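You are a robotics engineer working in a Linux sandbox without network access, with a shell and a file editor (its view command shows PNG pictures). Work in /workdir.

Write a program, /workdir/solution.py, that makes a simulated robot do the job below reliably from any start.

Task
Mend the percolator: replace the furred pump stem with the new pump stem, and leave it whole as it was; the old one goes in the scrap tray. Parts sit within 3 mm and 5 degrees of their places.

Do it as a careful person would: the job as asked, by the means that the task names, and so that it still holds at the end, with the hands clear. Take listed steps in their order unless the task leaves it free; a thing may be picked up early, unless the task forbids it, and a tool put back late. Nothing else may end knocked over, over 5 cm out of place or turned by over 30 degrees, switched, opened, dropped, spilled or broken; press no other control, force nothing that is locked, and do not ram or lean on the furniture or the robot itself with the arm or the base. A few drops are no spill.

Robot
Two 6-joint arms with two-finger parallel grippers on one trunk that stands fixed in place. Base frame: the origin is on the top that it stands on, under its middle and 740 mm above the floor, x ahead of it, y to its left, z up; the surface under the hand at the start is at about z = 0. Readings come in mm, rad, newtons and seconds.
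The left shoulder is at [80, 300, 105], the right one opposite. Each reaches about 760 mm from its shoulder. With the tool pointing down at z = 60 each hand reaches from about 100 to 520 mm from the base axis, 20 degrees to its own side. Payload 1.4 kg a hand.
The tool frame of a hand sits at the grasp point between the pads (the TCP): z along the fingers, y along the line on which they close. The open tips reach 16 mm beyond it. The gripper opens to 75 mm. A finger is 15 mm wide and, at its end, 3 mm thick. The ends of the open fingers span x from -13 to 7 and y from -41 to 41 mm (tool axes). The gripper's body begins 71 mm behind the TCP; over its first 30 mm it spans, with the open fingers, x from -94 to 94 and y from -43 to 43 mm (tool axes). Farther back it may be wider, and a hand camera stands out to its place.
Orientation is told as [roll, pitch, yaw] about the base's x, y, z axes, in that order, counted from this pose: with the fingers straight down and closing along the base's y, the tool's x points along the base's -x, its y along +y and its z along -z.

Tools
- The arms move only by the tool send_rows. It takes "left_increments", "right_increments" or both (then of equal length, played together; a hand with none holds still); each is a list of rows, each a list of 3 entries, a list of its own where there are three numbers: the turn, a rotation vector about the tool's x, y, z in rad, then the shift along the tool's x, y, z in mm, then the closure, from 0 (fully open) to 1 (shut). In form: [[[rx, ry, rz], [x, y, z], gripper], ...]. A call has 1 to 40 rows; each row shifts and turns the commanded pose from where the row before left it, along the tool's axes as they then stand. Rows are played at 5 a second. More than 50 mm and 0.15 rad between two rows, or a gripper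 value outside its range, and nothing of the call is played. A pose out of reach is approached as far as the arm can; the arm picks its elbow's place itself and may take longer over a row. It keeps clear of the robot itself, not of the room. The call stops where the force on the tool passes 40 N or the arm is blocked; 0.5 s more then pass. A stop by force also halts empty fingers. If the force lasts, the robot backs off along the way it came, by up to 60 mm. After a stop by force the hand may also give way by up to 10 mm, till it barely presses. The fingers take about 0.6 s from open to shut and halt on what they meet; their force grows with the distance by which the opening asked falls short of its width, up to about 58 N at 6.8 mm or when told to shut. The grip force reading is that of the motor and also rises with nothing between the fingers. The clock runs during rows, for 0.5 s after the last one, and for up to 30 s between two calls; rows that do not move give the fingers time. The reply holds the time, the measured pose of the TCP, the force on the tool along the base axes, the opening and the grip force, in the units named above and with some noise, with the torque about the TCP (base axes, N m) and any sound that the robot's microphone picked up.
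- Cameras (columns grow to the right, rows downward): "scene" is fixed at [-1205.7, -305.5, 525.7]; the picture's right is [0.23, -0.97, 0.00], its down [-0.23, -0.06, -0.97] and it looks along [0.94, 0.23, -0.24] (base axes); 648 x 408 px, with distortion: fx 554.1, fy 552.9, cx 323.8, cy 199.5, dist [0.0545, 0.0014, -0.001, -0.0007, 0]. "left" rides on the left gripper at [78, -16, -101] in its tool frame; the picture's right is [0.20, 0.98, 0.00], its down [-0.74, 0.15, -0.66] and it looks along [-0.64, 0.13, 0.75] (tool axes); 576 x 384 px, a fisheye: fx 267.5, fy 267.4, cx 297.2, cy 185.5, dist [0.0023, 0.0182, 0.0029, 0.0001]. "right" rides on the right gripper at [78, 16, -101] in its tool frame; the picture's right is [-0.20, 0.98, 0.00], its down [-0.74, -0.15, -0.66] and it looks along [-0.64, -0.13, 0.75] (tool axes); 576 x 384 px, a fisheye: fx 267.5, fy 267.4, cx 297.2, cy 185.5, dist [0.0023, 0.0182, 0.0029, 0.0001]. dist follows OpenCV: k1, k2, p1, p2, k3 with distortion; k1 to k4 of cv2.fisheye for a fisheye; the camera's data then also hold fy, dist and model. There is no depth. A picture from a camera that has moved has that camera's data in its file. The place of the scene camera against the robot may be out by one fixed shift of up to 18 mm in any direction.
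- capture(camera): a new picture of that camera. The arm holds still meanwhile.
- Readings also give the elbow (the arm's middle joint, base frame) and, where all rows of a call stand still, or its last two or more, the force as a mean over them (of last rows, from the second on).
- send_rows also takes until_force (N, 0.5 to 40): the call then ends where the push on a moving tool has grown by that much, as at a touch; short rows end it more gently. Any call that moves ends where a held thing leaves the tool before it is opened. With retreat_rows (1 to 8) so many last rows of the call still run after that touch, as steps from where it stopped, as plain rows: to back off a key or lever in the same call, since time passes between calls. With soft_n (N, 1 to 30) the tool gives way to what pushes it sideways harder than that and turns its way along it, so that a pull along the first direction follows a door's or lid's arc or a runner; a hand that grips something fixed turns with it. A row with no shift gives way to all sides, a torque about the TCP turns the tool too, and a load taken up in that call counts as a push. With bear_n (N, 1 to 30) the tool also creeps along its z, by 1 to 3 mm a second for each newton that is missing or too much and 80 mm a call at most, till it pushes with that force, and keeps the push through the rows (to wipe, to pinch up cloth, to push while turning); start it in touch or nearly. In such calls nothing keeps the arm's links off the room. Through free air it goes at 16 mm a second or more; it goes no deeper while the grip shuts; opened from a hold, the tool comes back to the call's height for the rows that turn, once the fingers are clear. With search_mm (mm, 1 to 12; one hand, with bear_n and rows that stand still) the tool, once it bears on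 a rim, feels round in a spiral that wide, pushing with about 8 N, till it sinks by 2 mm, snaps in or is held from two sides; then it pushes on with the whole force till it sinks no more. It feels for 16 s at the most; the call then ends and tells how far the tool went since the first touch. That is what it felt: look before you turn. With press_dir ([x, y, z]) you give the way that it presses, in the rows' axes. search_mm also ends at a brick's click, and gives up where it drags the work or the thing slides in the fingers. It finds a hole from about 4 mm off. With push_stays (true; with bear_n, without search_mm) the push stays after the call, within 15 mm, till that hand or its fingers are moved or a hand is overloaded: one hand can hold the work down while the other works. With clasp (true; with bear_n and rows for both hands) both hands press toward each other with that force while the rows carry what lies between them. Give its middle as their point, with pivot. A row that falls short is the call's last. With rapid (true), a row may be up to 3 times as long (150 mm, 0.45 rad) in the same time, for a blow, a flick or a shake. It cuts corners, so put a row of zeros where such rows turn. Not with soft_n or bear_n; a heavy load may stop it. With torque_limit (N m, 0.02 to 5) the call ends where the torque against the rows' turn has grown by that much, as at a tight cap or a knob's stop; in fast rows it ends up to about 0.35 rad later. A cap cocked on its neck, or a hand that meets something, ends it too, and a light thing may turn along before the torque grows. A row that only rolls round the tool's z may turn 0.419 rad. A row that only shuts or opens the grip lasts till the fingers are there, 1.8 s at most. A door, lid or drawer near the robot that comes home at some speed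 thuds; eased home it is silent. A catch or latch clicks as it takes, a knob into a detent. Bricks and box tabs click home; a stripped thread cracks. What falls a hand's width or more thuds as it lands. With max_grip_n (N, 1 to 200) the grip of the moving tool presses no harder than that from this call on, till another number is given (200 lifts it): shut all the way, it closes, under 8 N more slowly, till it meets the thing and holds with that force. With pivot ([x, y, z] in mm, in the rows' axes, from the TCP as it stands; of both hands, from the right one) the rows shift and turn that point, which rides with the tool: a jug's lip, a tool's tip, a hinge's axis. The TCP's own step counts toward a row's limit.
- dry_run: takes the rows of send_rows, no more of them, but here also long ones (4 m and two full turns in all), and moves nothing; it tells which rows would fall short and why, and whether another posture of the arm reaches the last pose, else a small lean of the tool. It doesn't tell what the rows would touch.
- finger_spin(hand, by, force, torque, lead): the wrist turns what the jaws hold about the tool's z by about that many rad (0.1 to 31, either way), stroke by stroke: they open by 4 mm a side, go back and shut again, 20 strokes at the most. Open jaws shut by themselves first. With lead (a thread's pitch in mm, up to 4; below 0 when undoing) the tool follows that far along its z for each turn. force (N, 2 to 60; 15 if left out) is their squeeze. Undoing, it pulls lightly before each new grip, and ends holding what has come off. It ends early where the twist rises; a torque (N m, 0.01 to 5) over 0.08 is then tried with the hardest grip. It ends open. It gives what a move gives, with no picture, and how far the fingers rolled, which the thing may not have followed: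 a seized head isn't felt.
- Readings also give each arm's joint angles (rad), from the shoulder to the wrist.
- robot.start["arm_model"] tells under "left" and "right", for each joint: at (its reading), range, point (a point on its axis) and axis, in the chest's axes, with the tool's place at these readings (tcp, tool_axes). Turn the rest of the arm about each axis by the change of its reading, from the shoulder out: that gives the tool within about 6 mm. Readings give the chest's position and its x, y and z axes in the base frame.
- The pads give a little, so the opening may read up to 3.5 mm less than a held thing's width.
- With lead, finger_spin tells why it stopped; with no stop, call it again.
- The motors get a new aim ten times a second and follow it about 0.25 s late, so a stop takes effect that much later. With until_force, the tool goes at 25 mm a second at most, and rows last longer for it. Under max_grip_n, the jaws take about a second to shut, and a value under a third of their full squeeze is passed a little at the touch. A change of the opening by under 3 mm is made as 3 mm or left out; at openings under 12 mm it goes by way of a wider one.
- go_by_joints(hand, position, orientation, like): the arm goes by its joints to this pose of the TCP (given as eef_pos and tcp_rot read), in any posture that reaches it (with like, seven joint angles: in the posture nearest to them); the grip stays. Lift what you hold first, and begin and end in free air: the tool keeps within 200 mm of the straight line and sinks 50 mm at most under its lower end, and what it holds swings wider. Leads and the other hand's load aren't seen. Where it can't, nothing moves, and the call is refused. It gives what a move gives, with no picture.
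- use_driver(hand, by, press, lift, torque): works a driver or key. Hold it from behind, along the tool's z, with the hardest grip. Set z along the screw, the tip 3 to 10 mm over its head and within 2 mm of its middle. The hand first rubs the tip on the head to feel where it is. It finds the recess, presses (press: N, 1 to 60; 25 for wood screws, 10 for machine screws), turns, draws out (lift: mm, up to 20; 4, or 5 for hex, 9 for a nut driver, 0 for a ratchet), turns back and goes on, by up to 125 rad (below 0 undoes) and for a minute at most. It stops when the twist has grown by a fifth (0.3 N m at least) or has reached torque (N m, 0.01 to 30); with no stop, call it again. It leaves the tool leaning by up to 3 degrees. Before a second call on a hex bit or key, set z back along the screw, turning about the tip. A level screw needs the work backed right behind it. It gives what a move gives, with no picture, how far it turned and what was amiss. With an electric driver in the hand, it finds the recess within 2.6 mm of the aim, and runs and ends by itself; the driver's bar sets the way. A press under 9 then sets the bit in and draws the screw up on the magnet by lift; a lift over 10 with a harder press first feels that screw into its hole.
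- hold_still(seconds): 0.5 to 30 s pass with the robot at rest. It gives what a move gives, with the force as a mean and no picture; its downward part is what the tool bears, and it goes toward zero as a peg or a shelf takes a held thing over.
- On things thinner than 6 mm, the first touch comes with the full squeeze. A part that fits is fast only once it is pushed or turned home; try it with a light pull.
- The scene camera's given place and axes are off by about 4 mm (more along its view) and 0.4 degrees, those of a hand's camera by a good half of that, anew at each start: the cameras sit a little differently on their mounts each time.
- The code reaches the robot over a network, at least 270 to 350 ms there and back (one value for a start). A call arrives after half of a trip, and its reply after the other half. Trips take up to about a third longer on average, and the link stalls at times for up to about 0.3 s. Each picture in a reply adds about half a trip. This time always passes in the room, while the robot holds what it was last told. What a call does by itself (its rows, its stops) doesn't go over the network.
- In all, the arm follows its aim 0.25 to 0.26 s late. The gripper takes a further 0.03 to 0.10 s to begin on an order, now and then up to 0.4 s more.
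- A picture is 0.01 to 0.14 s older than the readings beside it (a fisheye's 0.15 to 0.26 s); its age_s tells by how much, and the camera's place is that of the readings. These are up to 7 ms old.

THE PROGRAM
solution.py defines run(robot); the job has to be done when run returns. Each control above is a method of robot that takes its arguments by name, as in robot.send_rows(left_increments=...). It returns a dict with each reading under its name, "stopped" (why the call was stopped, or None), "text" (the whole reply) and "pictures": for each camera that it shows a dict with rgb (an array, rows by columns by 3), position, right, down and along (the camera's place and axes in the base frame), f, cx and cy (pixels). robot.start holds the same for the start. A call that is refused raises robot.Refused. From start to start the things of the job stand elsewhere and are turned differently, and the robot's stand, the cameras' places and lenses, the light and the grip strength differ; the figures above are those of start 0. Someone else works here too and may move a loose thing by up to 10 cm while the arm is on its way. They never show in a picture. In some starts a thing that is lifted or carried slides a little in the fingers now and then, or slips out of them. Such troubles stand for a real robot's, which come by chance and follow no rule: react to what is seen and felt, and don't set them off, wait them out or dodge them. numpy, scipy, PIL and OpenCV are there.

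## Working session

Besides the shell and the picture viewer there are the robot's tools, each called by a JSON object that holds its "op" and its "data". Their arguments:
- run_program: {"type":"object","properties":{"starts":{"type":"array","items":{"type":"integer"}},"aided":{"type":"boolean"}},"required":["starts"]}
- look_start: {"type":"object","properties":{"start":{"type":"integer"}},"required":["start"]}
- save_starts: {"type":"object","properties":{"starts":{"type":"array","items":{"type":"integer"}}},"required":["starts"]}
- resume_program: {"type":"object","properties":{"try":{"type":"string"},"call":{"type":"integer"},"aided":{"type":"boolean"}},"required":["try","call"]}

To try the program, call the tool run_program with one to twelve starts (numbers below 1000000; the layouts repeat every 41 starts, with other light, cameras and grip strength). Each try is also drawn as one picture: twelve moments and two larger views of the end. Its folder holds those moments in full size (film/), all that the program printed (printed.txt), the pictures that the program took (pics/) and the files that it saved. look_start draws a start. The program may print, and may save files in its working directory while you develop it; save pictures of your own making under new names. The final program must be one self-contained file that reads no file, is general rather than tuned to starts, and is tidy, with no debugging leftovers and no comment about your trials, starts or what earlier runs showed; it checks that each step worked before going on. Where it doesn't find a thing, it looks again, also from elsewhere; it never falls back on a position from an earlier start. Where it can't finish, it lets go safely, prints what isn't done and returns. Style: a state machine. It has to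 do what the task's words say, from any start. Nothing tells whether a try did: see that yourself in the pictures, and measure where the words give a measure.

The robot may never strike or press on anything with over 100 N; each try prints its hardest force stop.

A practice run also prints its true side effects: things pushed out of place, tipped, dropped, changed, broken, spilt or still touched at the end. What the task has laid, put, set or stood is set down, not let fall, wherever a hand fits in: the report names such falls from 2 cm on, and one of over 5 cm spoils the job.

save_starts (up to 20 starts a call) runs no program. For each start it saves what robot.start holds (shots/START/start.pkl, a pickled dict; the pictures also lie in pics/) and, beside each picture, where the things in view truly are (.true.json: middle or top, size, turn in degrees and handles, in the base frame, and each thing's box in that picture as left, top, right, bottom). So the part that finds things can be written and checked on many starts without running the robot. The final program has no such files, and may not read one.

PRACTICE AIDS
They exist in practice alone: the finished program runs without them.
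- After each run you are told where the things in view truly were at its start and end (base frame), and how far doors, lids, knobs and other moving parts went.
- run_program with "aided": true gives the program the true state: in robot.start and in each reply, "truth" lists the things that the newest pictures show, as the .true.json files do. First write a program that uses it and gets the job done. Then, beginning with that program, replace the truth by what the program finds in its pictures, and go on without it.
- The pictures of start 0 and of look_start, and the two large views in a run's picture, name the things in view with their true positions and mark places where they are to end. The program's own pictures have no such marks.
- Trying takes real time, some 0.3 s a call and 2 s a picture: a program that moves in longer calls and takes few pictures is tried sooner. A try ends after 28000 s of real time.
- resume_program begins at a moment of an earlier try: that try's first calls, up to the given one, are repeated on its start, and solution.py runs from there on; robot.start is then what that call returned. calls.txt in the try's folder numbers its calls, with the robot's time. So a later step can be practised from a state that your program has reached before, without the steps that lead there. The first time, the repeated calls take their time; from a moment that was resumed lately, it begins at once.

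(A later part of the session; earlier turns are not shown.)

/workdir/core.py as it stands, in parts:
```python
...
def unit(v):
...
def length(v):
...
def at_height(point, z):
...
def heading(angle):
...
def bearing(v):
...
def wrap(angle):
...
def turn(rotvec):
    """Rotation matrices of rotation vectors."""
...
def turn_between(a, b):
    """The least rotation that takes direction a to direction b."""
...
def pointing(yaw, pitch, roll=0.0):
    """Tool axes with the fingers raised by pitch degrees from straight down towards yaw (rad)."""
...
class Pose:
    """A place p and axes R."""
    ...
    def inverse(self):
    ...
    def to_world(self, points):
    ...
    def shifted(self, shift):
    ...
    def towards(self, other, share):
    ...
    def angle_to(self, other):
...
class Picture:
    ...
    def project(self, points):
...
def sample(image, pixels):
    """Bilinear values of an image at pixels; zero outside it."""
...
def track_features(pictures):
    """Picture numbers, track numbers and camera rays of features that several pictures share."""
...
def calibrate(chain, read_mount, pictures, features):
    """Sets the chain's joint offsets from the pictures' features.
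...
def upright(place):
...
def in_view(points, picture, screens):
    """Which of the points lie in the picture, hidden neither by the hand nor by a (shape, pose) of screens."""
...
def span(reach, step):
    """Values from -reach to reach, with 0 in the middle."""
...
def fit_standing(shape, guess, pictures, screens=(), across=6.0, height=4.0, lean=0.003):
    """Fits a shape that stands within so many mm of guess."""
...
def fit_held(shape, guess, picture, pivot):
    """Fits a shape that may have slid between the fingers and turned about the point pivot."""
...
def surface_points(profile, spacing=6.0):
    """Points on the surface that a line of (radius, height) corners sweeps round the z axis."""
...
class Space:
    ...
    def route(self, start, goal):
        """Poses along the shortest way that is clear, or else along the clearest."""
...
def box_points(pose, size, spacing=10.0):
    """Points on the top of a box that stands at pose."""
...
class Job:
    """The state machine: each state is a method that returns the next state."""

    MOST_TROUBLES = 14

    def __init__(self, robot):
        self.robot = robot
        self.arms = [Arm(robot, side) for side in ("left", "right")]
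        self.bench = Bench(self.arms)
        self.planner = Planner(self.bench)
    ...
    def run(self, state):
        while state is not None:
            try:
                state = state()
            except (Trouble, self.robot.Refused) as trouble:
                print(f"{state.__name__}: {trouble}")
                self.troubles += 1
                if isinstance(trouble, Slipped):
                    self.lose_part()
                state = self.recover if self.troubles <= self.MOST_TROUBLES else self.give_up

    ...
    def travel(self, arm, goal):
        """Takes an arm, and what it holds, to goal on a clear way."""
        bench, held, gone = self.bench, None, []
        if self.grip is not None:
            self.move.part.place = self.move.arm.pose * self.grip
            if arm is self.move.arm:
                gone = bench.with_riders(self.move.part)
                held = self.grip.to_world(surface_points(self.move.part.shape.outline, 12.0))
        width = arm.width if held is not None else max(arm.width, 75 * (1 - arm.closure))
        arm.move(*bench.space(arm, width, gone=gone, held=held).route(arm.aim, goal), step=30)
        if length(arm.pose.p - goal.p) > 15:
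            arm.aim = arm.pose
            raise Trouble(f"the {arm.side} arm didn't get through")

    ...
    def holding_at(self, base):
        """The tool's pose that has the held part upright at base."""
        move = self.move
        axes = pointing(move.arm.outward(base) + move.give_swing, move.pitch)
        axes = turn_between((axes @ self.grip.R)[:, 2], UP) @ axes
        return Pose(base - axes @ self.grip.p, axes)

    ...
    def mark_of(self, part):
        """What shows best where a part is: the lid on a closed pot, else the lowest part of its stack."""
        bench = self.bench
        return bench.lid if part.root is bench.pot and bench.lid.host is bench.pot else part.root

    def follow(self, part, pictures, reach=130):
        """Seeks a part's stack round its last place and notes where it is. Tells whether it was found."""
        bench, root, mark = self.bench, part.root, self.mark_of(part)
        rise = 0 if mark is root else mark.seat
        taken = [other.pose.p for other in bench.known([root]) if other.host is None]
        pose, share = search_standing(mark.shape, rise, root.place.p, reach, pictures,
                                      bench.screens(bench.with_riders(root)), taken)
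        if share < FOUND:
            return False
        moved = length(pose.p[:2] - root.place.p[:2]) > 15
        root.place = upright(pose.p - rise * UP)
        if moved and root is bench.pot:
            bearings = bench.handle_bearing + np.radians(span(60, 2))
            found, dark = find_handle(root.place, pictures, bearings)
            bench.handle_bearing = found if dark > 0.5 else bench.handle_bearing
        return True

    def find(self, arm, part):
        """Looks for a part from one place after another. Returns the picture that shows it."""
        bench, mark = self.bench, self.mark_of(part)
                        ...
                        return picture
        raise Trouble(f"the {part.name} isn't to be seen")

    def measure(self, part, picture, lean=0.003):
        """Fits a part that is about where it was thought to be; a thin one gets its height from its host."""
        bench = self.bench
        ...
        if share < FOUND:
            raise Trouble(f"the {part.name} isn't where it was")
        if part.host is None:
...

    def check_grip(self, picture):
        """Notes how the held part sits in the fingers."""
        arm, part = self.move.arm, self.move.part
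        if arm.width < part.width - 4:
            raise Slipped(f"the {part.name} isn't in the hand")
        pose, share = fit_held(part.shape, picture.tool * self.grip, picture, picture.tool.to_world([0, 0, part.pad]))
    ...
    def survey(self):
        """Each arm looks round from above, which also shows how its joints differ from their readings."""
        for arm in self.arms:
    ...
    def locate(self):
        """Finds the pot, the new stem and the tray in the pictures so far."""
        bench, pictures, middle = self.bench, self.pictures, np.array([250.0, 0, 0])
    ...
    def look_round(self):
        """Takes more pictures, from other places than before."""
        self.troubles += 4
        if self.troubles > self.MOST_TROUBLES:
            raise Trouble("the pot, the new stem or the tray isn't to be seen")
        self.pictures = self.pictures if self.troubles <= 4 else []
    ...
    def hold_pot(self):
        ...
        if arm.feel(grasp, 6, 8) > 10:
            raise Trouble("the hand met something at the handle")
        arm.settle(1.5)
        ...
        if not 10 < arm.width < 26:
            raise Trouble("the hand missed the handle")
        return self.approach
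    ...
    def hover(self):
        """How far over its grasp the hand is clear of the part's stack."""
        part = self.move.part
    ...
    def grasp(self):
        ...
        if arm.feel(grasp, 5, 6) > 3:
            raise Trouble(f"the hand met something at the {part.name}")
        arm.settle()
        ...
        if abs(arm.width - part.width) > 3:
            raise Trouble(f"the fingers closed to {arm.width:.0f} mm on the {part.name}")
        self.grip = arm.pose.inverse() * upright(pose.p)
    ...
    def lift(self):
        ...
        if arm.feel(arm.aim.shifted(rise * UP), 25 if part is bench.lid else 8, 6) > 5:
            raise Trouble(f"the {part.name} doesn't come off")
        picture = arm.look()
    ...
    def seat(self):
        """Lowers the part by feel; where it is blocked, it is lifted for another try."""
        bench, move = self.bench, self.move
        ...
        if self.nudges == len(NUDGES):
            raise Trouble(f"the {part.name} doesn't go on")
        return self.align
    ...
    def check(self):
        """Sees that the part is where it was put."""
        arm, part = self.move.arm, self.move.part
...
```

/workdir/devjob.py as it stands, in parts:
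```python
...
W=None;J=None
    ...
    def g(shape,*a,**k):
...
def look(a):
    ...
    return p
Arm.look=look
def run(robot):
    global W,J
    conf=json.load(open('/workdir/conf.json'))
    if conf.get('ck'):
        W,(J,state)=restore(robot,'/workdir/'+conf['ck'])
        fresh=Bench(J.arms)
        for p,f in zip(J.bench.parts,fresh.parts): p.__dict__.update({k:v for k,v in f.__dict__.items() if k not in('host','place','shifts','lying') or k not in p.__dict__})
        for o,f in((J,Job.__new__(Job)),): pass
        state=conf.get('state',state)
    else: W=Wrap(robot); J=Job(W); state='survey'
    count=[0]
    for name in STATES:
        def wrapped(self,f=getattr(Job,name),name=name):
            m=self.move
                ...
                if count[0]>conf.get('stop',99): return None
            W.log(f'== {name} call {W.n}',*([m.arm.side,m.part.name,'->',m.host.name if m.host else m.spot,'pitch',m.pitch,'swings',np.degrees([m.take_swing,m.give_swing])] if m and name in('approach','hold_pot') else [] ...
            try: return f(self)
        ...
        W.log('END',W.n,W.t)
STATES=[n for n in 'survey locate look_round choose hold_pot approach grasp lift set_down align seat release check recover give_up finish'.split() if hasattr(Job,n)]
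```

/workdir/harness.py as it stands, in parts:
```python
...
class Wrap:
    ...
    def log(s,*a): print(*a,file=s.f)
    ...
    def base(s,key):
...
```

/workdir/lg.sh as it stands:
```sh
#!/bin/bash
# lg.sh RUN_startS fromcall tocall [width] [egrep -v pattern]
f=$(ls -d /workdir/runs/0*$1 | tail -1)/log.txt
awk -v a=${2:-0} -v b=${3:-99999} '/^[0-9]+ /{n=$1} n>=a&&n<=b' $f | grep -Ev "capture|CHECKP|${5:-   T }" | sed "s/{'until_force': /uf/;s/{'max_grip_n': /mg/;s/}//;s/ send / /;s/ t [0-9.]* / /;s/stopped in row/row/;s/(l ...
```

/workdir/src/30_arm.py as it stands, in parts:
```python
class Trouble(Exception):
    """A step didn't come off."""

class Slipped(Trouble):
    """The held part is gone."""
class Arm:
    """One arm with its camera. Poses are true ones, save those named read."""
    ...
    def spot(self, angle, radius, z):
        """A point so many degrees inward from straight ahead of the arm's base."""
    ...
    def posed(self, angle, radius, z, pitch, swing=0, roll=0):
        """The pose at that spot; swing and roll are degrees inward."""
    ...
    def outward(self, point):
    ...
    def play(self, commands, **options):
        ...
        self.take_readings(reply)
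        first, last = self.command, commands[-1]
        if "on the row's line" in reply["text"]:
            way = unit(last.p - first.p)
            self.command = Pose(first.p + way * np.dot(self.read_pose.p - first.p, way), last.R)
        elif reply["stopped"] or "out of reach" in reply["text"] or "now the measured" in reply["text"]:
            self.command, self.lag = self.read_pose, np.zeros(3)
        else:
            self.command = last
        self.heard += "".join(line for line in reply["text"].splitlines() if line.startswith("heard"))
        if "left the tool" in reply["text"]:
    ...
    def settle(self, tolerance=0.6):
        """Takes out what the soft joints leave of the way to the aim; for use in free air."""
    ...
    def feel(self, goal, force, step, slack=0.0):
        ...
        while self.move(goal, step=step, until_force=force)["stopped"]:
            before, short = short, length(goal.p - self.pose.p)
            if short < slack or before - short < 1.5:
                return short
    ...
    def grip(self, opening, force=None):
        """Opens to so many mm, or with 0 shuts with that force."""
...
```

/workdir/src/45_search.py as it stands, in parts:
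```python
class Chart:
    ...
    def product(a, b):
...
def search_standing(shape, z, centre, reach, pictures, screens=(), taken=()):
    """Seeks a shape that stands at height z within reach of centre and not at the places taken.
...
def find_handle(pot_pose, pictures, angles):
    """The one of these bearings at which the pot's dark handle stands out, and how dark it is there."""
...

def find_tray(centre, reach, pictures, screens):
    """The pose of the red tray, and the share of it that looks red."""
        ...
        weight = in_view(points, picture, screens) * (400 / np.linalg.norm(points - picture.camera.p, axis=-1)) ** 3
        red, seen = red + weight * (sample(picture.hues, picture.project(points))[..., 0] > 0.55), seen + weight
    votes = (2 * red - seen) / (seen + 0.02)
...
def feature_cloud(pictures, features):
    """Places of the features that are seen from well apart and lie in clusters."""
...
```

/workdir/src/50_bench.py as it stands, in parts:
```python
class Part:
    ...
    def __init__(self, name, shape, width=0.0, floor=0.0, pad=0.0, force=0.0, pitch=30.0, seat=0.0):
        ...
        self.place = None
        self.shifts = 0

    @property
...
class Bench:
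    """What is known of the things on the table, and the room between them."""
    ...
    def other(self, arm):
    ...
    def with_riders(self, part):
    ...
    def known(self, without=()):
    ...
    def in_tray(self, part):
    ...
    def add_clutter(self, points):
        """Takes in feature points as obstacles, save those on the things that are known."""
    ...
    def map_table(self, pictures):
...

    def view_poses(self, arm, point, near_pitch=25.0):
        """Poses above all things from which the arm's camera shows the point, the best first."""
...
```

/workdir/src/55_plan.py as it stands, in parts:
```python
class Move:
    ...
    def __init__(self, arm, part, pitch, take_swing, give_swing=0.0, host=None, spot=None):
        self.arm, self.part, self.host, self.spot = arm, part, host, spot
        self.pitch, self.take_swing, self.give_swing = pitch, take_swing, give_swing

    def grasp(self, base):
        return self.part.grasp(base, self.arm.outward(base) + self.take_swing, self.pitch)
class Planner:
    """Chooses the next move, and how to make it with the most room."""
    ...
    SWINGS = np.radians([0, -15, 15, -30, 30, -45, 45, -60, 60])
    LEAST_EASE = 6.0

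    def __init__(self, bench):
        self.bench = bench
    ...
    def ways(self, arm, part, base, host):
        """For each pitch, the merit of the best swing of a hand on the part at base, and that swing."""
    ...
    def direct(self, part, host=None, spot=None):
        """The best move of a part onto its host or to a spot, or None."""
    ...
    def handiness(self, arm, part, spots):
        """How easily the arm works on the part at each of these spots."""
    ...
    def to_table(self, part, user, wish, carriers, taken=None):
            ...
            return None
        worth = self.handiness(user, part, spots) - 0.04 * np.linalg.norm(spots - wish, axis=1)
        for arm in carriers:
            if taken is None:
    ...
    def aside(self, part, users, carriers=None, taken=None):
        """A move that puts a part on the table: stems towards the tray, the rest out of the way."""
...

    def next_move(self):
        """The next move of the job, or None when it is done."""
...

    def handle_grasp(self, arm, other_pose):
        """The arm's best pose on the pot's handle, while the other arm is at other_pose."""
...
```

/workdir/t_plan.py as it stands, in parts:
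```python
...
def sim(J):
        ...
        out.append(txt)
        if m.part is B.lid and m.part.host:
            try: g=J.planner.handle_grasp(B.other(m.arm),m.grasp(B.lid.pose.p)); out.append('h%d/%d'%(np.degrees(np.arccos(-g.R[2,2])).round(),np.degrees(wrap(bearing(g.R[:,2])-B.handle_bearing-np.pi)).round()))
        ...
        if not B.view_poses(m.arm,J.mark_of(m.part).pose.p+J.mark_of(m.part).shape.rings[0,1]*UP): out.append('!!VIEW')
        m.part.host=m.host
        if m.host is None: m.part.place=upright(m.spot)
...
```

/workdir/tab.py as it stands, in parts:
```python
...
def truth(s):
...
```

View /workdir/v/m.png

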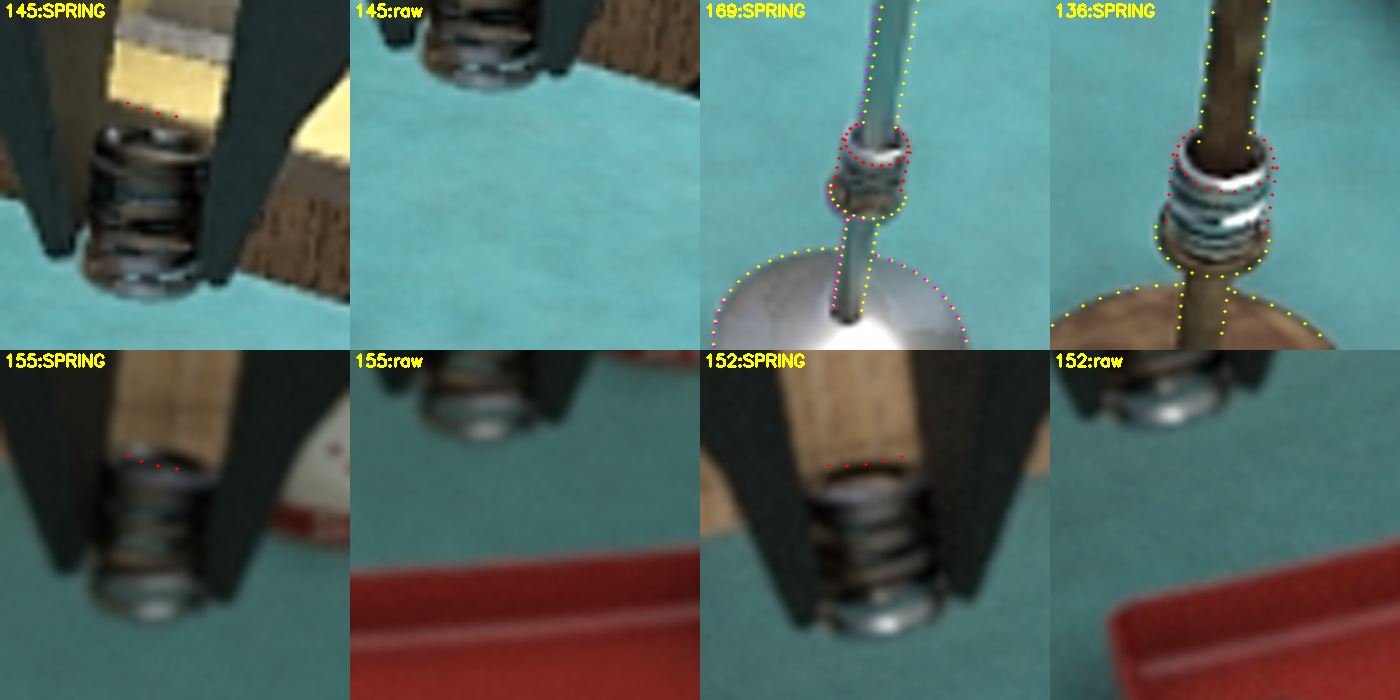

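```bash
cd /workdir && python - <<'E'
from tab import truth
T=truth(6)
for k in ('perc scrap','scrap tray','new pump stem','percolator lid','percolator pot'): print(k,T[k])
E
./lg.sh 21_start8 215 240 200 "XXX" | tail -32; grep -h -i "heard" runs/021_start*/log.txt | cut -c1-200; cat dims.py | head -40
```

```text
perc scrap {'name': 'perc scrap', 'top': [400.0, -200.0, 4.0], 'size': [194.0, 104.0], 'yaw': -90.0}
scrap tray {'name': 'scrap tray', 'centre': [400.0, -200.0, 14.0], 'size': [200.0, 110.0, 28.0], 'yaw': -90.0, 'tilt': 0, 'foot_top_z': [0.0, 28.0], 'box': [401, 258, 474, 311]}
new pump stem {'name': 'new pump stem', 'centre': [216.0, -125.0, 69.0], 'size': [60.0, 60.0, 137.0], 'yaw': 72.0, 'tilt': 0, 'foot_top_z': [0.0, 137.0], 'box': [324, 248, 347, 317]}
percolator lid {'name': 'percolator lid', 'centre': [318.0, 150.0, 143.0], 'size': [108.0, 108.0, 47.0], 'yaw': -55.0, 'tilt': 0, 'foot_top_z': [119.0, 166.0], 'box': [255, 187, 301, 213]}
percolator pot {'name': 'percolator pot', 'centre': [321.0, 145.0, 63.0], 'size': [199.0, 116.0, 125.0], 'yaw': -55.0, 'tilt': 0, 'foot_top_z': [0.0, 125.0], 'box': [241, 200, 321, 263]}
215 r 14 uf4 [204.7,-15.7,157.3] F [-0.4,0.2,0.9] w 5.8 31.2
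   fit_stan POT [207.5 -21.1  -2.4] lean [-0. -0.] q 0.74 err [-2.7 -1.9 -2.4] tilt 0
== seat call 216
217 r 1  [202.8,-18.3,150.8] F [0.2,0.1,0.3] w 5.8 31.3
218 r 2  [202.2,-18.7,143.7] F [0.6,0.9,-0.5] w 5.8 31.0
219 r 1  [208.4,-16.1,138.2] F [-0.5,-0.2,-1.1] w 5.8 31.6
220 r 1  [208.6,-14.9,137.5] F [0.6,0.5,0.5] w 5.8 31.5
221 r 1  [210.1,-14.8,138.7] F [0.5,1.0,-0.4] w 5.8 31.6
222 r 1  [209.9,-15.4,137.4] F [-0.3,1.1,0.8] w 5.8 31.2
223 r 12 uf3 [209.3,-15.4,128.3] F [-0.5,0.1,0.1] w 5.8 30.9 row 7 TOUCH
== release call 223
224 r 2  [209.3,-14.8,127.9] F [-0.1,-0.1,-0.4] w 29.8 0.1
225 r 5  [209.2,-14.7,166.8] F [-0.2,-0.8,0.9] w 29.8 0.1
== check call 225
226 r 4  [205.1,-59.8,213.2] F [-0.3,-0.4,-2.7] w 75.0 0.0
   search_s POT [209.6 -19.7  -4.2] lean [0. 0.] q 0.68 err [-0.6 -0.6 -4.2] tilt 0
   fit_stan POT [209.6 -19.2  -4.2] lean [ 0.  -0.1] q 0.67 err [-0.7 -0.1 -4.2] tilt 0
   fit_stan STEM [208.  -19.1  -0.2] lean [0.7 0.1] q 0.61 err [-2.  -2.1 -4.2] tilt 0
   T percopot [209.0,-25.0] [0.0,125.0] t0 | newstem [210.0,-17.0] [4.0,141.0] t0 | percolid [256.0,487.0] [0.0,47.0] t0 | scraptray [400.0,-300.0] [0.0,28.0] t0 | spreaplat [396.0,478.0] [0.0,15.0] t
== choose call 227
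== approach call 227 left basket -> new stem pitch 30 swings [0. 0.]
228 r 29  [188.6,-494.8,203.1] F [0.6,-0.5,0.8] w 75.0 0.0
!!  approach Trouble("the right arm didn't get through")
   T percopot [209.0,-25.0] [0.0,125.0] t0 | newstem [210.0,-17.0] [4.0,141.0] t0 | percolid [256.0,487.0] [0.0,47.0] t0 | scraptray [400.0,-300.0] [0.0,28.0] t0 | spreaplat [396.0,478.0] [0.0,15.0] t
== recover call 228
   T percopot [209.0,-25.0] [0.0,125.0] t0 | newstem [210.0,-17.0] [4.0,141.0] t0 | percolid [256.0,487.0] [0.0,47.0] t0 | scraptray [400.0,-300.0] [0.0,28.0] t0 | spreaplat [396.0,478.0] [0.0,15.0] t
END 228 471.9
60 send l 6 {'until_force': 25} t 120.7 [396.2, 168.5, 199.6] F [-1.6, 0.3, -1.6] w 28.0 39.2 heard: pop
61 send l 6 {'until_force': 25} t 124.0 [313.9, 145.9, 202.4] F [-1.1, -0.6, -0.4] w 28.5 36.6 heard: pop
62 send l 6 {'until_force': 25} t 128.0 [212.3, -23.8, 201.7] F [0.5, -0.4, 0.6] w 28.2 40.0 heard: pop
from harness import *
from view import path
from mont import montage
def P(run,*names): return [load(path(run,n)) for n in names]
def tb(p,key):
    t=[t for n,t in p.T.items() if key in n][0]; return np.array([*t['centre'][:2],t['foot_top_z'][0]],float)
def draw(p,items,k=4,size=130,centre=None):
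    im=p.rgb[:,:,::-1]; sh,pose=items[0]
    c=p.project(pose.to_world([0,0,sh.height/2]) if centre is None else centre)
    x0=int(np.clip(c[0]-size/2,0,576-size));y0=int(np.clip(c[1]-size/2,0,384-size))
    im=cv2.resize(np.ascontiguousarray(im[y0:y0+size,x0:x0+size]),None,fx=k,fy=k,interpolation=cv2.INTER_CUBIC)
    for i,(sh,pose) in enumerate(items):
        pts,_=visible_edges(sh,pose,p,[it for j,it in enumerate(items) if j!=i])
        for u in p.project(pose.to_world(pts)): cv2.circle(im,tuple(((u-[x0,y0]+.5)*k*8-4).astype(int).tolist()),8,[(0,0,255),(0,255,255),(255,0,255),(0,255,0)][i%4],-1,cv2.LINE_AA,3)
    return np.ascontiguousarray(im[::-1,::-1])
def heat(pics,poses,R,Z,arc):
    H=np.zeros((len(Z),len(R)));N=H.copy()
    for p,pose in zip(pics,poses):
        a=bearing(pose.to_local(p.camera.p))+np.radians(arc)
        o=np.stack([np.cos(a),np.sin(a),0*a],1);d=np.stack([-np.sin(a),np.cos(a),0*a],1)
        pts=R[None,:,None,None]*o+Z[:,None,None,None]*UP
        s,u=edge_strength(p,*in_picture(p,pose.to_world(pts),np.broadcast_to(d@pose.R.T,pts.shape)))
        H+=(u*s/(s+6)).sum(2);N+=u.sum(2)
    return H/(N+1)
def peaks(H,R,Z,n=10):
    m=(ndimage.maximum_filter(H,9)==H); i,j=np.nonzero(m); o=np.argsort(-H[i,j])[:n]
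    return ' '.join('(%.1f,%.1f):%.2f'%(R[j[k]],Z[i[k]],H[i[k],j[k]]) for k in o)
if __name__=='__main__':
    sets={'stemA':(Shape([(0,0),(30,0),(30,2),(3.5,13),(3.5,137)],[(30,2)],[(3.5,75,3.5,135)]),P(15,'A0','A1','A3'),'furred',0,(35,140)),
     'stemB':(Shape([(0,0),(30,0),(30,2),(3.5,13),(3.5,137)],[(30,2)],[(3.5,75,3.5,135)]),P(15,'B0','B1','B3'),'new pump',0,(35,140)),
     'basket':(Shape([(0,0),(43.5,0),(43.5,40)],[(43.5,40)]),P(14,'bas_put','bas_put2','bas_put3'),'grounds',0,(50,45)),
     'spreader':(Shape([(0,0),(44,0),(44,2)],[(44,2)]),P(14,'spr_put','spr_put2','spr_put3'),'spreader',0,(50,20)),
     'lid':(Shape([(0,0),(54,0),(54,7)],[(54,7)]),P(14,'lid_put','lid_put2','lid_put3'),'lid',0,(60,50)),
     'pot':(Shape([(0,0),(58,0),(53.5,125)],[(53.5,125)]),P(15,'empty0','empty1','empty2','empty3','A0','A2','old_put3'),'percolator pot',1,(62,130))}
    O=[]
    for name,(sh,pics,key,ispot,(rm,zm)) in sets.items():
        g=tb(pics[-1],key)
        if ispot: g=g-6*heading(np.radians(-62))
        pose,q=fit_shape(sh,upright(g),pics,reaches=(6,4,3,2,1.5,1.5))
        each=[fit_shape(sh,pose,[p],spread=(1,1,.3,.002,.002))[0] for p in pics]
```

```bash
cd /workdir && python - <<'E'
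import re
def sub(f,a,b,n=1):
    s=open(f).read(); assert s.count(a)>=1,(f,a); open(f,'w').write(s.replace(a,b,n))
f='src/30_arm.py'
sub(f,'''        first, last = self.command, commands[-1]
        if "on the row's line" in reply["text"]:
            way = unit(last.p - first.p)
            self.command = Pose(first.p + way * np.dot(self.read_pose.p - first.p, way), last.R)
''','''        if "on the row's line" in reply["text"]:
            self.command = nearest_along([self.command] + commands, self.read_pose.p)
''')
sub(f,'''            self.command = last
''','''            self.command = commands[-1]
''')
sub(f,'''            before, short = short, length(goal.p - self.pose.p)
''','''            self.aim = Pose(self.pose.p, goal.R)
            before, short = short, length(goal.p - self.pose.p)
''')
s=open(f).read()
s+='''

def nearest_along(poses, point):
    """The pose on the way through the poses that is nearest to the point."""
    shares = [np.dot(point - a.p, b.p - a.p) / max(length(b.p - a.p) ** 2, 1e-9) for a, b in zip(poses, poses[1:])]
    return min((a.towards(b, np.clip(share, 0, 1)) for a, b, share in zip(poses, poses[1:], shares)),
               key=lambda pose: length(pose.p - point))
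'''
open(f,'w').write(s)

f='src/50_bench.py'
s=open(f).read()
i=s.index('    def view_poses')
s=s[:i]+'''    def block(self, spot):
        """Notes that something unseen is in the way at a spot on the table."""
        self.fixtures = np.concatenate([self.fixtures, surface_points([(20, 0), (20, 20)], 10.0) + spot])


def view_poses(space, point, near_pitch):
    """Poses above all things from which the camera of the space's arm shows the point, the best first."""
    arm, poses, costs = space.arm, [], []
    for pitch, z, swing, ahead in itertools.product(range(0, 61, 10), (185, 215, 245), (0, -30, 30, -60, 60), (18, 11, 25)):
        yaw = arm.outward(point) + np.radians(swing)
        eye = pointing(yaw, pitch) @ arm.mount.p
        rise = z + eye[2] - point[2]
        if z > point[2] + 50:
            away = rise * np.tan(np.radians(pitch + ahead))
            poses.append(Pose(at_height(point - away * heading(yaw) - eye, z), pointing(yaw, pitch)))
            costs.append(0.04 * np.hypot(away, rise) + 0.1 * abs(swing) + 0.1 * abs(pitch - near_pitch)
                         + 1.5 * abs(ahead - 18) + 0.3 * max(point[2] + 75 - z, 0))
    ease = space.ease([[pose] for pose in poses])
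    return [poses[i] for i in np.argsort(costs - ease) if ease[i] > 8]
'''
s=s.replace('''        self.shifts = 0
''','''        self.shifts = 0  # how often it was moved only to have it handier
        self.astray = False  # on its host, but not in its seat
''')
open(f,'w').write(s)

f='src/55_plan.py'
sub(f,'''        worth = self.handiness(user, part, spots) - 0.04 * np.linalg.norm(spots - wish, axis=1)
''','''        handiness = self.handiness(user, part, spots)
        worth = handiness - 20 * (handiness < self.HANDY) - 0.04 * np.linalg.norm(spots - wish, axis=1)
''')
sub(f,'''    LEAST_EASE = 6.0
''','''    LEAST_EASE = 6.0
    HANDY = 12.0
''')
s=open(f).read()
i=s.index('    def next_move'); j=s.index('    def handle_grasp')
s=s[:i]+'''    def again(self, move):
        """The move anew with its part in the hand: onto the host if that can still be reached, else aside."""
        merits, swings = self.ways(move.arm, move.part, move.host.pose.p + move.part.seat * UP, move.host)
        same = self.PITCHES == move.pitch
        if merits[same] == -np.inf:
            return self.aside(move.part, [move.arm], [move.arm], move)
        move.give_swing = swings[same][0]
        return move

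    def opening(self, users):
        """A move that takes the lid off, and leaves the other hand room on the handle."""
        bench = self.bench
        for arm in users:
            try:
                move = self.aside(bench.lid, users, [arm])
                move.brace = self.handle_grasp(bench.other(arm), move.grasp(bench.lid.pose.p))
                return move
            except Trouble:
                continue
        raise Trouble("there is no room for one hand on the lid and one on the handle")

    def next_move(self):
        """The next move of the job, or None when it is done."""
        bench = self.bench
        worker = self.worker()
        users = [worker, bench.other(worker)]
        waiting = [(part, host) for part, host in bench.assembly if part.host is not host or part.astray]
        if waiting and bench.lid.host is bench.pot:
            return self.opening(users)
        if bench.old.host is bench.pot:
            return self.aside(next(part for part in (bench.spreader, bench.basket, bench.old) if part.host), users)
        for part, host in waiting:
            if part is bench.spring:
                for stem in (part.root, host.root):
                    if stem.shape is STEM and stem.shifts < 1 and self.handiness(worker, stem, [stem.pose.p]) < self.HANDY:
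                        stem.shifts += 1
                        return self.aside(stem, users)
            return self.direct(part, host) or self.aside(part if part.root is bench.pot else part.root, users)
        if not bench.in_tray(bench.old):
            users.sort(key=lambda arm: length(arm.base - bench.tray.p))
            return self.direct(bench.old, spot=at_height(bench.tray.p, TRAY_FLOOR)) or self.aside(bench.old, users)
        return None

'''+s[j:]
s=s.replace('''        self.pitch, self.take_swing, self.give_swing = pitch, take_swing, give_swing
''','''        self.pitch, self.take_swing, self.give_swing = pitch, take_swing, give_swing
        self.brace = None  # where the other hand holds the pot meanwhile
''')
open(f,'w').write(s)

f='src/45_search.py'
s=open(f).read()
i=s.index('def find_tray')
s=s[:i]+'''def looks_red(points, picture):
    return sample(picture.hues, picture.project(points))[..., 0] > 0.55


def tray_shows(pose, picture, screens):
    """Whether the picture shows the middle of the tray's floor at this pose."""
    points = box_points(pose, (TRAY_SIZE[0] - 60, TRAY_SIZE[1] - 30, TRAY_FLOOR), 5.0)
    shown = in_view(points, picture, screens)
    return shown.mean() > 0.5 and looks_red(points[shown], picture).mean() > 0.85


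'''+s[i:].replace("weight * (sample(picture.hues, picture.project(points))[..., 0] > 0.55)","weight * looks_red(points, picture)")
open(f,'w').write(s)
E
cat > src/60_job.py <<'E'
FOUND = 0.5  # the share of a shape's edges that has to fit a picture
NUDGES = [(0, 0), (0, 0), (2.5, 0), (-2.5, 0), (0, 2.5), (0, -2.5)]  # mm outward, sideways


class Job:
    """The state machine: each state is a method that returns the next state."""

    MOST_TROUBLES = 14

    def __init__(self, robot):
        self.robot = robot
        self.arms = [Arm(robot, side) for side in ("left", "right")]
        self.bench = Bench(self.arms)
        self.planner = Planner(self.bench)
        self.pictures, self.clutter = [], []
        self.move = None
        self.grip = None  # the held part's pose in the tool frame
        self.holder = None  # the arm that is at the pot's handle
        self.target = None  # where the held part's base is to end
        self.nudges = 0
        self.troubles = 0

    def run(self, state):
        while state is not None:
            try:
                state = state()
            except (Trouble, self.robot.Refused) as trouble:
                print(f"{state.__name__}: {trouble}")
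                self.troubles += 1
                if isinstance(trouble, Slipped):
                    self.lose_part()
                state = self.recover if self.troubles <= self.MOST_TROUBLES else self.give_up

    # Moving about

    def carries(self, arm):
        return self.grip is not None and arm is self.move.arm

    def space(self, arm, other_pose=None):
        """The room for an arm and what it holds."""
        if self.grip is not None:
            self.move.part.place = self.move.arm.pose * self.grip
        if not self.carries(arm):
            return self.bench.space(arm, max(arm.width, 75 * (1 - arm.closure)), other_pose=other_pose)
        part = self.move.part
        held = self.grip.to_world(surface_points(part.shape.outline, 12.0))
        return self.bench.space(arm, arm.width, gone=self.bench.with_riders(part), held=held, other_pose=other_pose)

    def travel(self, arm, goal):
        """Takes an arm, and what it holds, to goal on a clear way."""
        arm.move(*self.space(arm).route(arm.aim, goal), step=30)
        if length(arm.pose.p - goal.p) > 15:
            arm.aim = arm.pose
            raise Trouble(f"the {arm.side} arm didn't get through")

    def park(self, arm):
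        if arm is not self.holder and length(arm.aim.p - arm.rest.p) > 20:
            self.travel(arm, arm.rest)

    def holding_at(self, base):
        """The tool's pose that has the held part upright at base."""
        move = self.move
        axes = pointing(move.arm.outward(base) + move.give_swing, move.pitch)
        axes = turn_between((axes @ self.grip.R)[:, 2], UP) @ axes
        return Pose(base - axes @ self.grip.p, axes)

    def hover(self):
        """How far over its grasp the hand is clear of the part's stack."""
        part = self.move.part
        return max(self.bench.top(part.root) + 12 - part.pose.p[2] - part.floor, 30)

    def let_go_of_pot(self):
        arm, self.holder = self.holder, None
        arm.grip(HANDLE_OPENING)
        arm.move(self.move.brace.shifted(-45 * self.move.brace.R[:, 2]), step=12)
        self.park(arm)

    # Looking

    def views(self, arm, point, pitch):
        """Pictures of a point from one place after another, first by this arm and then by the other."""
        for looker in (arm, self.bench.other(arm)):
            if looker is self.holder:
                continue
            self.park(self.bench.other(looker))
            if not self.carries(looker):
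                looker.closure = 0.0
            used = []
            for pose in view_poses(self.space(looker), point, pitch):
                if len(used) < 3 and all(length(pose.p - place) > 70 for place in used):
                    used.append(pose.p)
                    self.travel(looker, pose)
                    yield looker.look()

    def look_across(self, arm, pose, ahead):
        """Two pictures from either side of a pose and so many mm ahead of it; they tell how far off a thing is."""
        level = unit(pose.R[:, 2] * [1, 1, 0])
        space, pictures = self.space(arm), []
        for side in (-1, 1):
            choices = [pose.shifted(share * ahead * level + side * reach * np.cross(UP, level))
                       for reach in (32, 20, 5) for share in (1, 0.5, 0)]
            ease = np.minimum(space.ease([[choice] for choice in choices]), 8)
            self.travel(arm, choices[np.argmax(ease)])
            pictures.append(arm.look())
        return pictures

    def mark_of(self, part):
        """What shows best where a part is: the lid on a closed pot, else the lowest part of its stack."""
        bench = self.bench
        return bench.lid if part.root is bench.pot and bench.lid.host is bench.pot else part.root

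    def follow(self, part, pictures, reach=130):
        """Seeks a part's stack round its last place and notes where it is. Tells whether it was found."""
        bench, root, mark = self.bench, part.root, self.mark_of(part)
        rise = 0 if mark is root else mark.seat
        floor = TRAY_FLOOR * bench.in_tray(root)
        taken = [other.pose.p for other in bench.known([root]) if other.host is None]
        pose, share = search_standing(mark.shape, floor + rise, root.place.p, reach, pictures,
                                      bench.screens(bench.with_riders(root)), taken)
        if share < FOUND:
            return False
        moved = length(pose.p[:2] - root.place.p[:2]) > 15
        root.place = upright(pose.p - rise * UP)
        if moved and root is bench.pot:
            found, dark = find_handle(root.place, pictures, bench.handle_bearing + np.radians(span(60, 2)))
            bench.handle_bearing = found if dark > 0.5 else bench.handle_bearing
        return True

    def find(self, arm, part):
        """Looks for a part's stack until a picture shows it. Returns that picture."""
        mark = self.mark_of(part)
        for picture in self.views(arm, mark.pose.p + mark.shape.rings[0, 1] * UP, part.pitch):
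            if self.follow(part, [picture]):
                return picture
        raise Trouble(f"the {part.name} isn't to be seen")

    def find_tray(self, arm):
        """Sees that the tray is in its place, or else where it is now. Tells whether it was in its place."""
        bench, pictures = self.bench, []
        for picture in self.views(arm, bench.tray.p, 30):
            if tray_shows(bench.tray, picture, bench.screens()):
                return True
            pictures.append(picture)
            pose, red = find_tray(bench.tray.p, 130, pictures, bench.screens())
            if len(pictures) > 1 and red > 0.8:
                bench.tray = pose
                return False
        raise Trouble("the tray isn't to be seen")

    def measure(self, part, pictures):
        """Fits a part that is about where it was thought to be; a thin one gets its height from its host."""
        screens = self.bench.screens([part])
        lean = 0.02 if len(pictures) > 1 else 0.003
        if part.host is not None and part.shape.radius < 40:
            guess = self.measure(part.host, pictures) * upright(part.seat * UP)
            if part.shape is SPRING:
                return guess
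            pose, share = fit_standing(part.shape, guess, pictures, screens, 3, 0, lean)
            return pose if share > FOUND else guess
        pose, share = fit_standing(part.shape, part.pose, pictures, screens, lean=lean)
        if share < FOUND:
            raise Moved(f"the {part.name} isn't where it was")
        if part.host is None:
            part.place = upright(pose.p)
        return pose

    def check_grip(self, picture):
        """Notes how the held part sits in the fingers."""
        arm, part = self.move.arm, self.move.part
        if arm.width < part.width - 4:
            raise Slipped(f"the {part.name} isn't in the hand")
        if part.shape is not SPRING:
            pose, share = fit_held(part.shape, picture.tool * self.grip, picture, picture.tool.to_world([0, 0, part.pad]))
            if share > FOUND:
                self.grip = picture.tool.inverse() * pose
        part.place = picture.tool * self.grip

    def lose_part(self):
        move = self.move
        move.part.place = upright(at_height((move.arm.pose * self.grip).p, 0))
        self.grip = None

    # States

    def survey(self):
        """Each arm looks round from above, which also shows how its joints differ from their readings."""
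        for arm in self.arms:
            arm.move(Pose(at_height(arm.pose.p - [25, 0, 0], 165), pointing(0, 15)), arm.posed(*SURVEY_VIEWS[0]))
            pictures = []
            for _ in range(2):
                for view in SURVEY_VIEWS:
                    arm.move(arm.posed(*np.add(view, (8, 0, 15, 5, 0, 0) if len(pictures) >= len(SURVEY_VIEWS) else 0)), step=35)
                    pictures.append(arm.look())
                features = track_features(pictures)
                arm.mount, error = calibrate(arm.chain, arm.read_mount, pictures, features)
                if error < 0.9:
                    break
            for picture in pictures:
                arm.locate(picture)
            self.pictures += pictures
            self.clutter.append(feature_cloud(pictures, features))
            arm.aim = arm.pose
            arm.move(*[arm.posed(angle, 220, 220, 22) for angle in (20, -10, -35)], arm.rest, step=35)
        return self.locate

    def locate(self):
        """Finds the pot, the new stem and the tray in the pictures so far."""
        bench, pictures, middle = self.bench, self.pictures, np.array([250.0, 0, 0])
        pose, share = search_standing(LID, bench.lid.seat, middle, 450, pictures)
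        if share < FOUND:
            return self.look_round
        bench.pot.place = upright(at_height(pose.p, 0))
        bench.handle_bearing, dark = find_handle(bench.pot.place, pictures, np.radians(np.arange(0, 360, 2)))
        screens = bench.screens([bench.new])
        pose, share = search_standing(STEM, 0, middle, 450, pictures, screens, [bench.pot.place.p])
        tray, red = find_tray(middle, 450, pictures, screens)
        if share < FOUND or dark < 0.4 or red < 0.7:
            return self.look_round
        bench.new.place, bench.tray = upright(at_height(pose.p, 0)), tray
        bench.add_clutter(np.concatenate(self.clutter))
        bench.map_table(pictures)
        return self.choose

    def look_round(self):
        """Takes more pictures, from other places than before."""
        self.troubles += 4
        if self.troubles > self.MOST_TROUBLES:
            raise Trouble("the pot, the new stem or the tray isn't to be seen")
        self.pictures = self.pictures if self.troubles <= 4 else []
        for arm in self.arms:
            angles = np.arange(-25, 90, 25) + self.troubles
            for angle in angles:
                arm.move(arm.posed(angle, 160 + 4 * self.troubles, 200, 12 + self.troubles / 2), step=35)
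                self.pictures.append(arm.look())
            arm.move(*[arm.posed(angle, 200, 215, 20) for angle in angles[::-1]], arm.rest, step=35)
        return self.locate

    def choose(self):
        self.move = self.planner.next_move()
        if self.move is None:
            return self.finish
        return self.approach if self.move.brace is None else self.reach_handle

    def reach_handle(self):
        """The other hand goes to the pot's handle, since the lid is a push fit."""
        bench, move = self.bench, self.move
        arm, before = bench.other(move.arm), bench.pot.place.p
        self.find(arm, bench.lid)
        if length(bench.pot.place.p - before) > 15:
            return self.choose
        self.park(move.arm)
        move.brace = move.brace.shifted(bench.pot.place.p - before)
        arm.closure = 1 - HANDLE_OPENING / 75
        self.travel(arm, move.brace.shifted(-45 * move.brace.R[:, 2]))
        self.holder = arm
        return self.take_handle

    def take_handle(self):
        bench, move, arm = self.bench, self.move, self.holder
        before = bench.pot.place.p
        self.find(move.arm, bench.lid)
        if length(bench.pot.place.p - before) > 18:
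            raise Moved("the pot isn't where it was")
        if arm.feel(move.brace, 6, 8) > 10:
            raise Trouble("the hand met something at the handle")
        arm.settle(1.5)
        arm.grip(0, 30)
        if not 10 < arm.width < 26:
            raise Trouble("the hand missed the handle")
        return self.grasp

    def approach(self):
        """Sees that the part is still in its place."""
        part = self.move.part
        before = part.pose.p
        self.find(self.move.arm, part)
        return self.choose if length(part.pose.p - before) > 25 else self.grasp

    def grasp(self):
        move = self.move
        arm, part = move.arm, move.part
        self.park(self.bench.other(arm))
        arm.closure = 0.0
        over = move.grasp(part.pose.p).shifted(self.hover() * UP)
        if part.shape is SPRING:
            pose = self.measure(part, self.look_across(arm, over.shifted(10 * UP), -30))
        else:
            self.travel(arm, over)
            pose = self.measure(part, [arm.look()])
        grasp = move.grasp(pose.p)
        arm.closure = 1 - part.opening / 75
        arm.move(grasp.shifted(self.hover() * UP))
        arm.settle(1.5)
        if arm.feel(grasp, 5, 6) > 3:
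            raise Trouble(f"the hand met something at the {part.name}")
        arm.settle(0.8)
        arm.grip(0, part.force)
        if abs(arm.width - part.width) > 3:
            raise Trouble(f"the fingers closed to {arm.width:.0f} mm on the {part.name}")
        self.grip = arm.pose.inverse() * upright(pose.p)
        self.grip.p[1] = 0
        return self.lift

    def lift(self):
        bench, arm, part = self.bench, self.move.arm, self.move.part
        start, rise = arm.aim, self.planner.lift(part, part.pose.p, part.host)
        if arm.feel(start.shifted(rise * UP), 25 if part is bench.lid else 8, 6) > 5:
            arm.feel(start, 5, 4)
            self.grip = None
            raise Trouble(f"the {part.name} doesn't come off")
        part.host, part.astray = None, False
        self.check_grip(arm.look())
        if self.holder is not None:
            self.let_go_of_pot()
        self.nudges = 0
        return self.set_down if self.move.host is None else self.align

    def set_down(self):
        bench, move = self.bench, self.move
        arm = move.arm
        if move.spot[2] > 0 and not self.find_tray(arm):
            move.spot = at_height(bench.tray.p, TRAY_FLOOR)
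        self.park(bench.other(arm))
        self.travel(arm, self.holding_at(move.spot + 45 * UP))
        self.check_grip(arm.look())
        arm.move(self.holding_at(move.spot + 14 * UP), step=12)
        if not 0 < arm.feel(self.holding_at(move.spot - 14 * UP), 4, 3, slack=22) < 22:
            bench.block(move.spot)
            raise Trouble(f"the {move.part.name} didn't meet the table")
        return self.release

    def align(self):
        """Holds the part over its host, and measures both in the same pictures."""
        bench, move = self.bench, self.move
        arm, part, host = move.arm, move.part, move.host
        top = bench.top(host.root)
        self.park(bench.other(arm))
        over = self.holding_at(at_height(host.pose.p, top + (15 if part.shape is STEM else 27)))
        pictures = self.look_across(arm, over, {STEM: -45, SPRING: -30}.get(part.shape, 25))
        self.check_grip(pictures[-1])
        try:
            pose = self.measure(host, pictures)
        except Moved:
            return self.find_host
        if host.shape is STEM:
            self.target = pose.to_world(STEM.height * UP) + (part.seat - STEM.height) * UP
        else:
            self.target = at_height(pose.to_world(POT.height * UP), pose.p[2] + part.seat)
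        return self.seat

    def find_host(self):
        """The host has been moved: looks for it, and plans the rest of the move anew."""
        move = self.move
        self.troubles += 1
        if self.troubles > self.MOST_TROUBLES:
            return self.give_up
        self.find(self.bench.other(move.arm), move.host)
        self.move = self.planner.again(move)
        return self.set_down if self.move.host is None else self.align

    def seat(self):
        """Lowers the part by feel; where it is blocked, it is lifted for another try."""
        bench, move = self.bench, self.move
        arm, part = move.arm, move.part
        yaw = arm.outward(self.target) + move.give_swing
        target = self.target + turn([0, 0, yaw]) @ [*NUDGES[self.nudges], 0]
        clear = bench.top(move.host.root) - move.host.pose.p[2] - part.seat + 14
        entry = 12 if part.shape is STEM else clear - 9
        arm.move(self.holding_at(target + clear * UP), step=10)
        arm.settle(1.0)
        short = arm.feel(self.holding_at(target + entry * UP), 5, 8 if part.shape is STEM else 4) + entry
        if short == entry:
            arm.settle(0.5)
            short = arm.feel(self.holding_at(target - 8 * UP), 3, 2, slack=12) - 8
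        if part is bench.lid and short < 10:
            short = arm.feel(self.holding_at(target - 14 * UP), 22, 2, slack=30) - 14
        if abs(short) < 5:
            return self.release
        self.nudges += 1
        arm.move(arm.aim.shifted((clear - short) * UP), step=6)
        if self.nudges == len(NUDGES):
            raise Trouble(f"the {part.name} doesn't go on")
        return self.align

    def release(self):
        move = self.move
        arm, part = move.arm, move.part
        part.place, part.host = upright((arm.pose * self.grip).p), move.host
        self.grip = None
        arm.grip(part.opening)
        arm.move(arm.aim.shifted(self.hover() * UP), step=10)
        return self.check

    def check(self):
        """Sees that the part is where it was put."""
        arm, part = self.move.arm, self.move.part
        picture = self.find(arm, part)
        if part.host is not None:
            pose, share = fit_standing(part.shape, part.pose, [picture], self.bench.screens([part]), 4, 4, 0.05)
        return self.choose

    def recover(self):
        """Gets the hands clear; a part that is still held is put aside."""
        move = self.move
        if move is None:
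            return self.choose if self.bench.tray else self.locate
        arm = move.arm
        if self.grip is None and arm.closure > 1 - move.part.opening / 75:
            arm.grip(move.part.opening)
        if self.holder is not None:
            self.let_go_of_pot()
        if self.grip is None:
            if arm.aim.p[2] < 170:
                arm.feel(Pose(at_height(arm.aim.p, 175), arm.aim.R), 10, 10)
            return self.choose
        self.move = self.planner.aside(move.part, [arm], [arm], move)
        return self.set_down

    def give_up(self):
        return None

    def finish(self):
        for arm in self.arms:
            self.park(arm)
        return None


def run(robot):
    job = Job(robot)
    job.run(job.survey)
E
python - <<'E'
def sub(f,a,b,n=1):
    s=open(f).read(); assert s.count(a)>=1,(f,a); open(f,'w').write(s.replace(a,b,n))
sub('/workdir/src/30_arm.py','''class Slipped''','''class Moved(Trouble):
    """A thing isn't where it was last seen."""


class Slipped''')
f='/workdir/devjob.py'
sub(f,"choose hold_pot approach grasp lift set_down align seat","choose reach_handle take_handle approach grasp lift set_down align find_host seek seat")
sub(f,"name in('approach','hold_pot')","name in('approach','reach_handle')")
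sub(f,"not in('host','place','shifts','lying')","not in('host','place','shifts','lying','astray')")
sub(f,"Arm.look=look","""Arm.look=look
_play=Arm.play
def play(a,*x,**k):
    try: return _play(a,*x,**k)
    finally:
        e=np.degrees(a.command.angle_to(a.read_pose))
        if e>1.3 or length(a.lag)>6: W.log(f'   ?? command off {e:.1f} deg, lag {a.lag}')
Arm.play=play
_feel=Arm.feel
def feel(a,*x,**k):
    r=_feel(a,*x,**k)
    if r: W.log(f'   feel short {r:.1f}')
    return r
Arm.feel=feel""")
f='/workdir/t_plan.py'
s=open(f).read()
i=s.index("        if m.part is B.lid and m.part.host:"); j=s.index("        m.part.host=m.host")
s=s[:i]+"""        if m.brace: g=m.brace; out.append('h%d/%d'%(np.degrees(np.arccos(-g.R[2,2])).round(),np.degrees(wrap(bearing(g.R[:,2])-B.handle_bearing-np.pi)).round()))
        if not view_poses(J.space(m.arm),J.mark_of(m.part).pose.p+J.mark_of(m.part).shape.rings[0,1]*UP,30): out.append('!!VIEW')
"""+s[j:]
open(f,'w').write(s)
E
./stub.sh devjob && (timeout 500 python t_plan.py 0 2 7 8 13 21 22 26 29 30 31 33 39 2>&1 | cut -c1-330)
```

```text
ok <function run at 0x7fe93821d080>
0 L:lid>282,461 25 | h60/15 | L:spre>417,429 30 | L:bask>257,108 30 | L:furr>369,321 35 | L:spri>new 35 | L:new >pot 35 | L:bask>new 30 | L:spre>new 30 | L:lid>pot 25 | L:furr>212,-141 30 5s
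2 L:lid>257,491 25 | h50/0 | L:spre>395,478 30 | L:bask>250,629 30 | L:furr>417,170 35 | R:new >151,-68 20 | L:spri>new 35 | L:new >pot 35 | L:bask>new 30 | L:spre>new 30 | L:lid>pot 25 | L:furr>367,-269 60 6s
7 L:lid>258,490 25 | h50/15 | L:spre>384,417 30 | L:bask>250,628 30 | L:furr>369,278 35 | L:spri>new 35 | L:new >pot 35 | L:bask>new 30 | L:spre>new 30 | L:lid>pot 25 | L:furr>350,-150 40 5s
8 L:lid>257,490 25 | h40/0 | L:spre>395,478 30 | L:bask>249,628 30 | L:furr>367,76 35 | L:new >384,181 40/30/0 | L:spri>new 35 | L:new >pot 35 | L:bask>new 30 | L:spre>new 30 | L:lid>pot 25 | R:furr>400,-300 30 6s
13 L:lid>257,491 25 | h50/0 | R:spre>257,-490 30 | R:bask>351,-405 30 | R:furr>431,-220 45 | R:new >272,-28 30/-30/0 | !!VIEW | R:spri>new 35 | R:new >pot 45 | R:bask>new 30 | R:spre>new 30 | L:lid>pot 25 | R:furr>300,-200 30 6s
21 L:lid>257,490 25 | h50/-45 | L:spre>395,478 30 | L:bask>249,628 30 | L:furr>339,97 35 | L:new >384,181 30 | L:spri>new 35 | L:new >pot 35 | L:bask>new 30 | L:spre>new 30 | L:lid>pot 25 | R:furr>400,-300 30/15/0 5s
22 L:lid>257,491 25 | h60/75 | L:spre>395,478 30 | L:bask>249,629 30 | L:furr>431,220 35 | L:spri>new 35 | L:new >pot 35 | L:bask>new 30 | L:spre>new 30 | L:lid>pot 25 | L:furr>334,-202 45 5s
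26 L:lid>282,461 25 | h60/0 | L:spre>416,429 30 | L:bask>334,280 30 | L:furr>126,33 35 | L:new >431,220 25 | L:spri>new 35 | L:new >pot 35 | L:bask>new 30 | L:spre>new 30 | L:lid>pot 25 | L:furr>177,-106 30 5s
29 L:lid>257,491 25 | h50/0 | L:spre>395,478 30 | L:bask>250,629 30 | L:furr>431,220 35 | L:spri>new 35 | L:new >pot 35 | L:bask>new 30 | L:spre>new 30 | L:lid>pot 25 | R:furr>400,-300 60 5s
30 L:lid>257,490 25 | h50/0 | L:spre>395,478 30 | L:bask>250,628 30 | L:furr>143,-34 35 | L:new >329,242 55 | L:spri>new 35 | L:new >pot 35 | L:bask>new 30 | L:spre>new 30 | L:lid>pot 25 | R:furr>400,-300 30 5s
31 L:lid>282,461 25 | h60/0 | L:spre>416,430 30 | L:bask>257,109 30 | L:furr>176,12 35 | L:new >369,278 20 | L:spri>new 35 | L:new >pot 35 | L:bask>new 30 | L:spre>new 30 | L:lid>pot 25 | L:furr>212,-141 30 5s
33 L:lid>257,491 25 | h50/0 | L:spre>395,478 30 | L:bask>250,629 30 | L:furr>334,319 35 | L:spri>new 35 | L:new >pot 35 | L:bask>new 30 | L:spre>new 30 | L:lid>pot 25 | L:furr>350,-150 40 4s
39 L:lid>258,491 25 | h40/-30 | L:spre>395,478 30 | L:bask>250,629 30 | L:furr>152,-68 35 | L:new >417,170 30 | L:spri>new 35 | L:new >pot 35 | L:bask>new 30 | L:spre>new 30 | L:lid>pot 25 | R:furr>359,-165 30 5s
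```

```bash
cd /workdir && echo '{}' > conf.json
```

```text
(no output)
```

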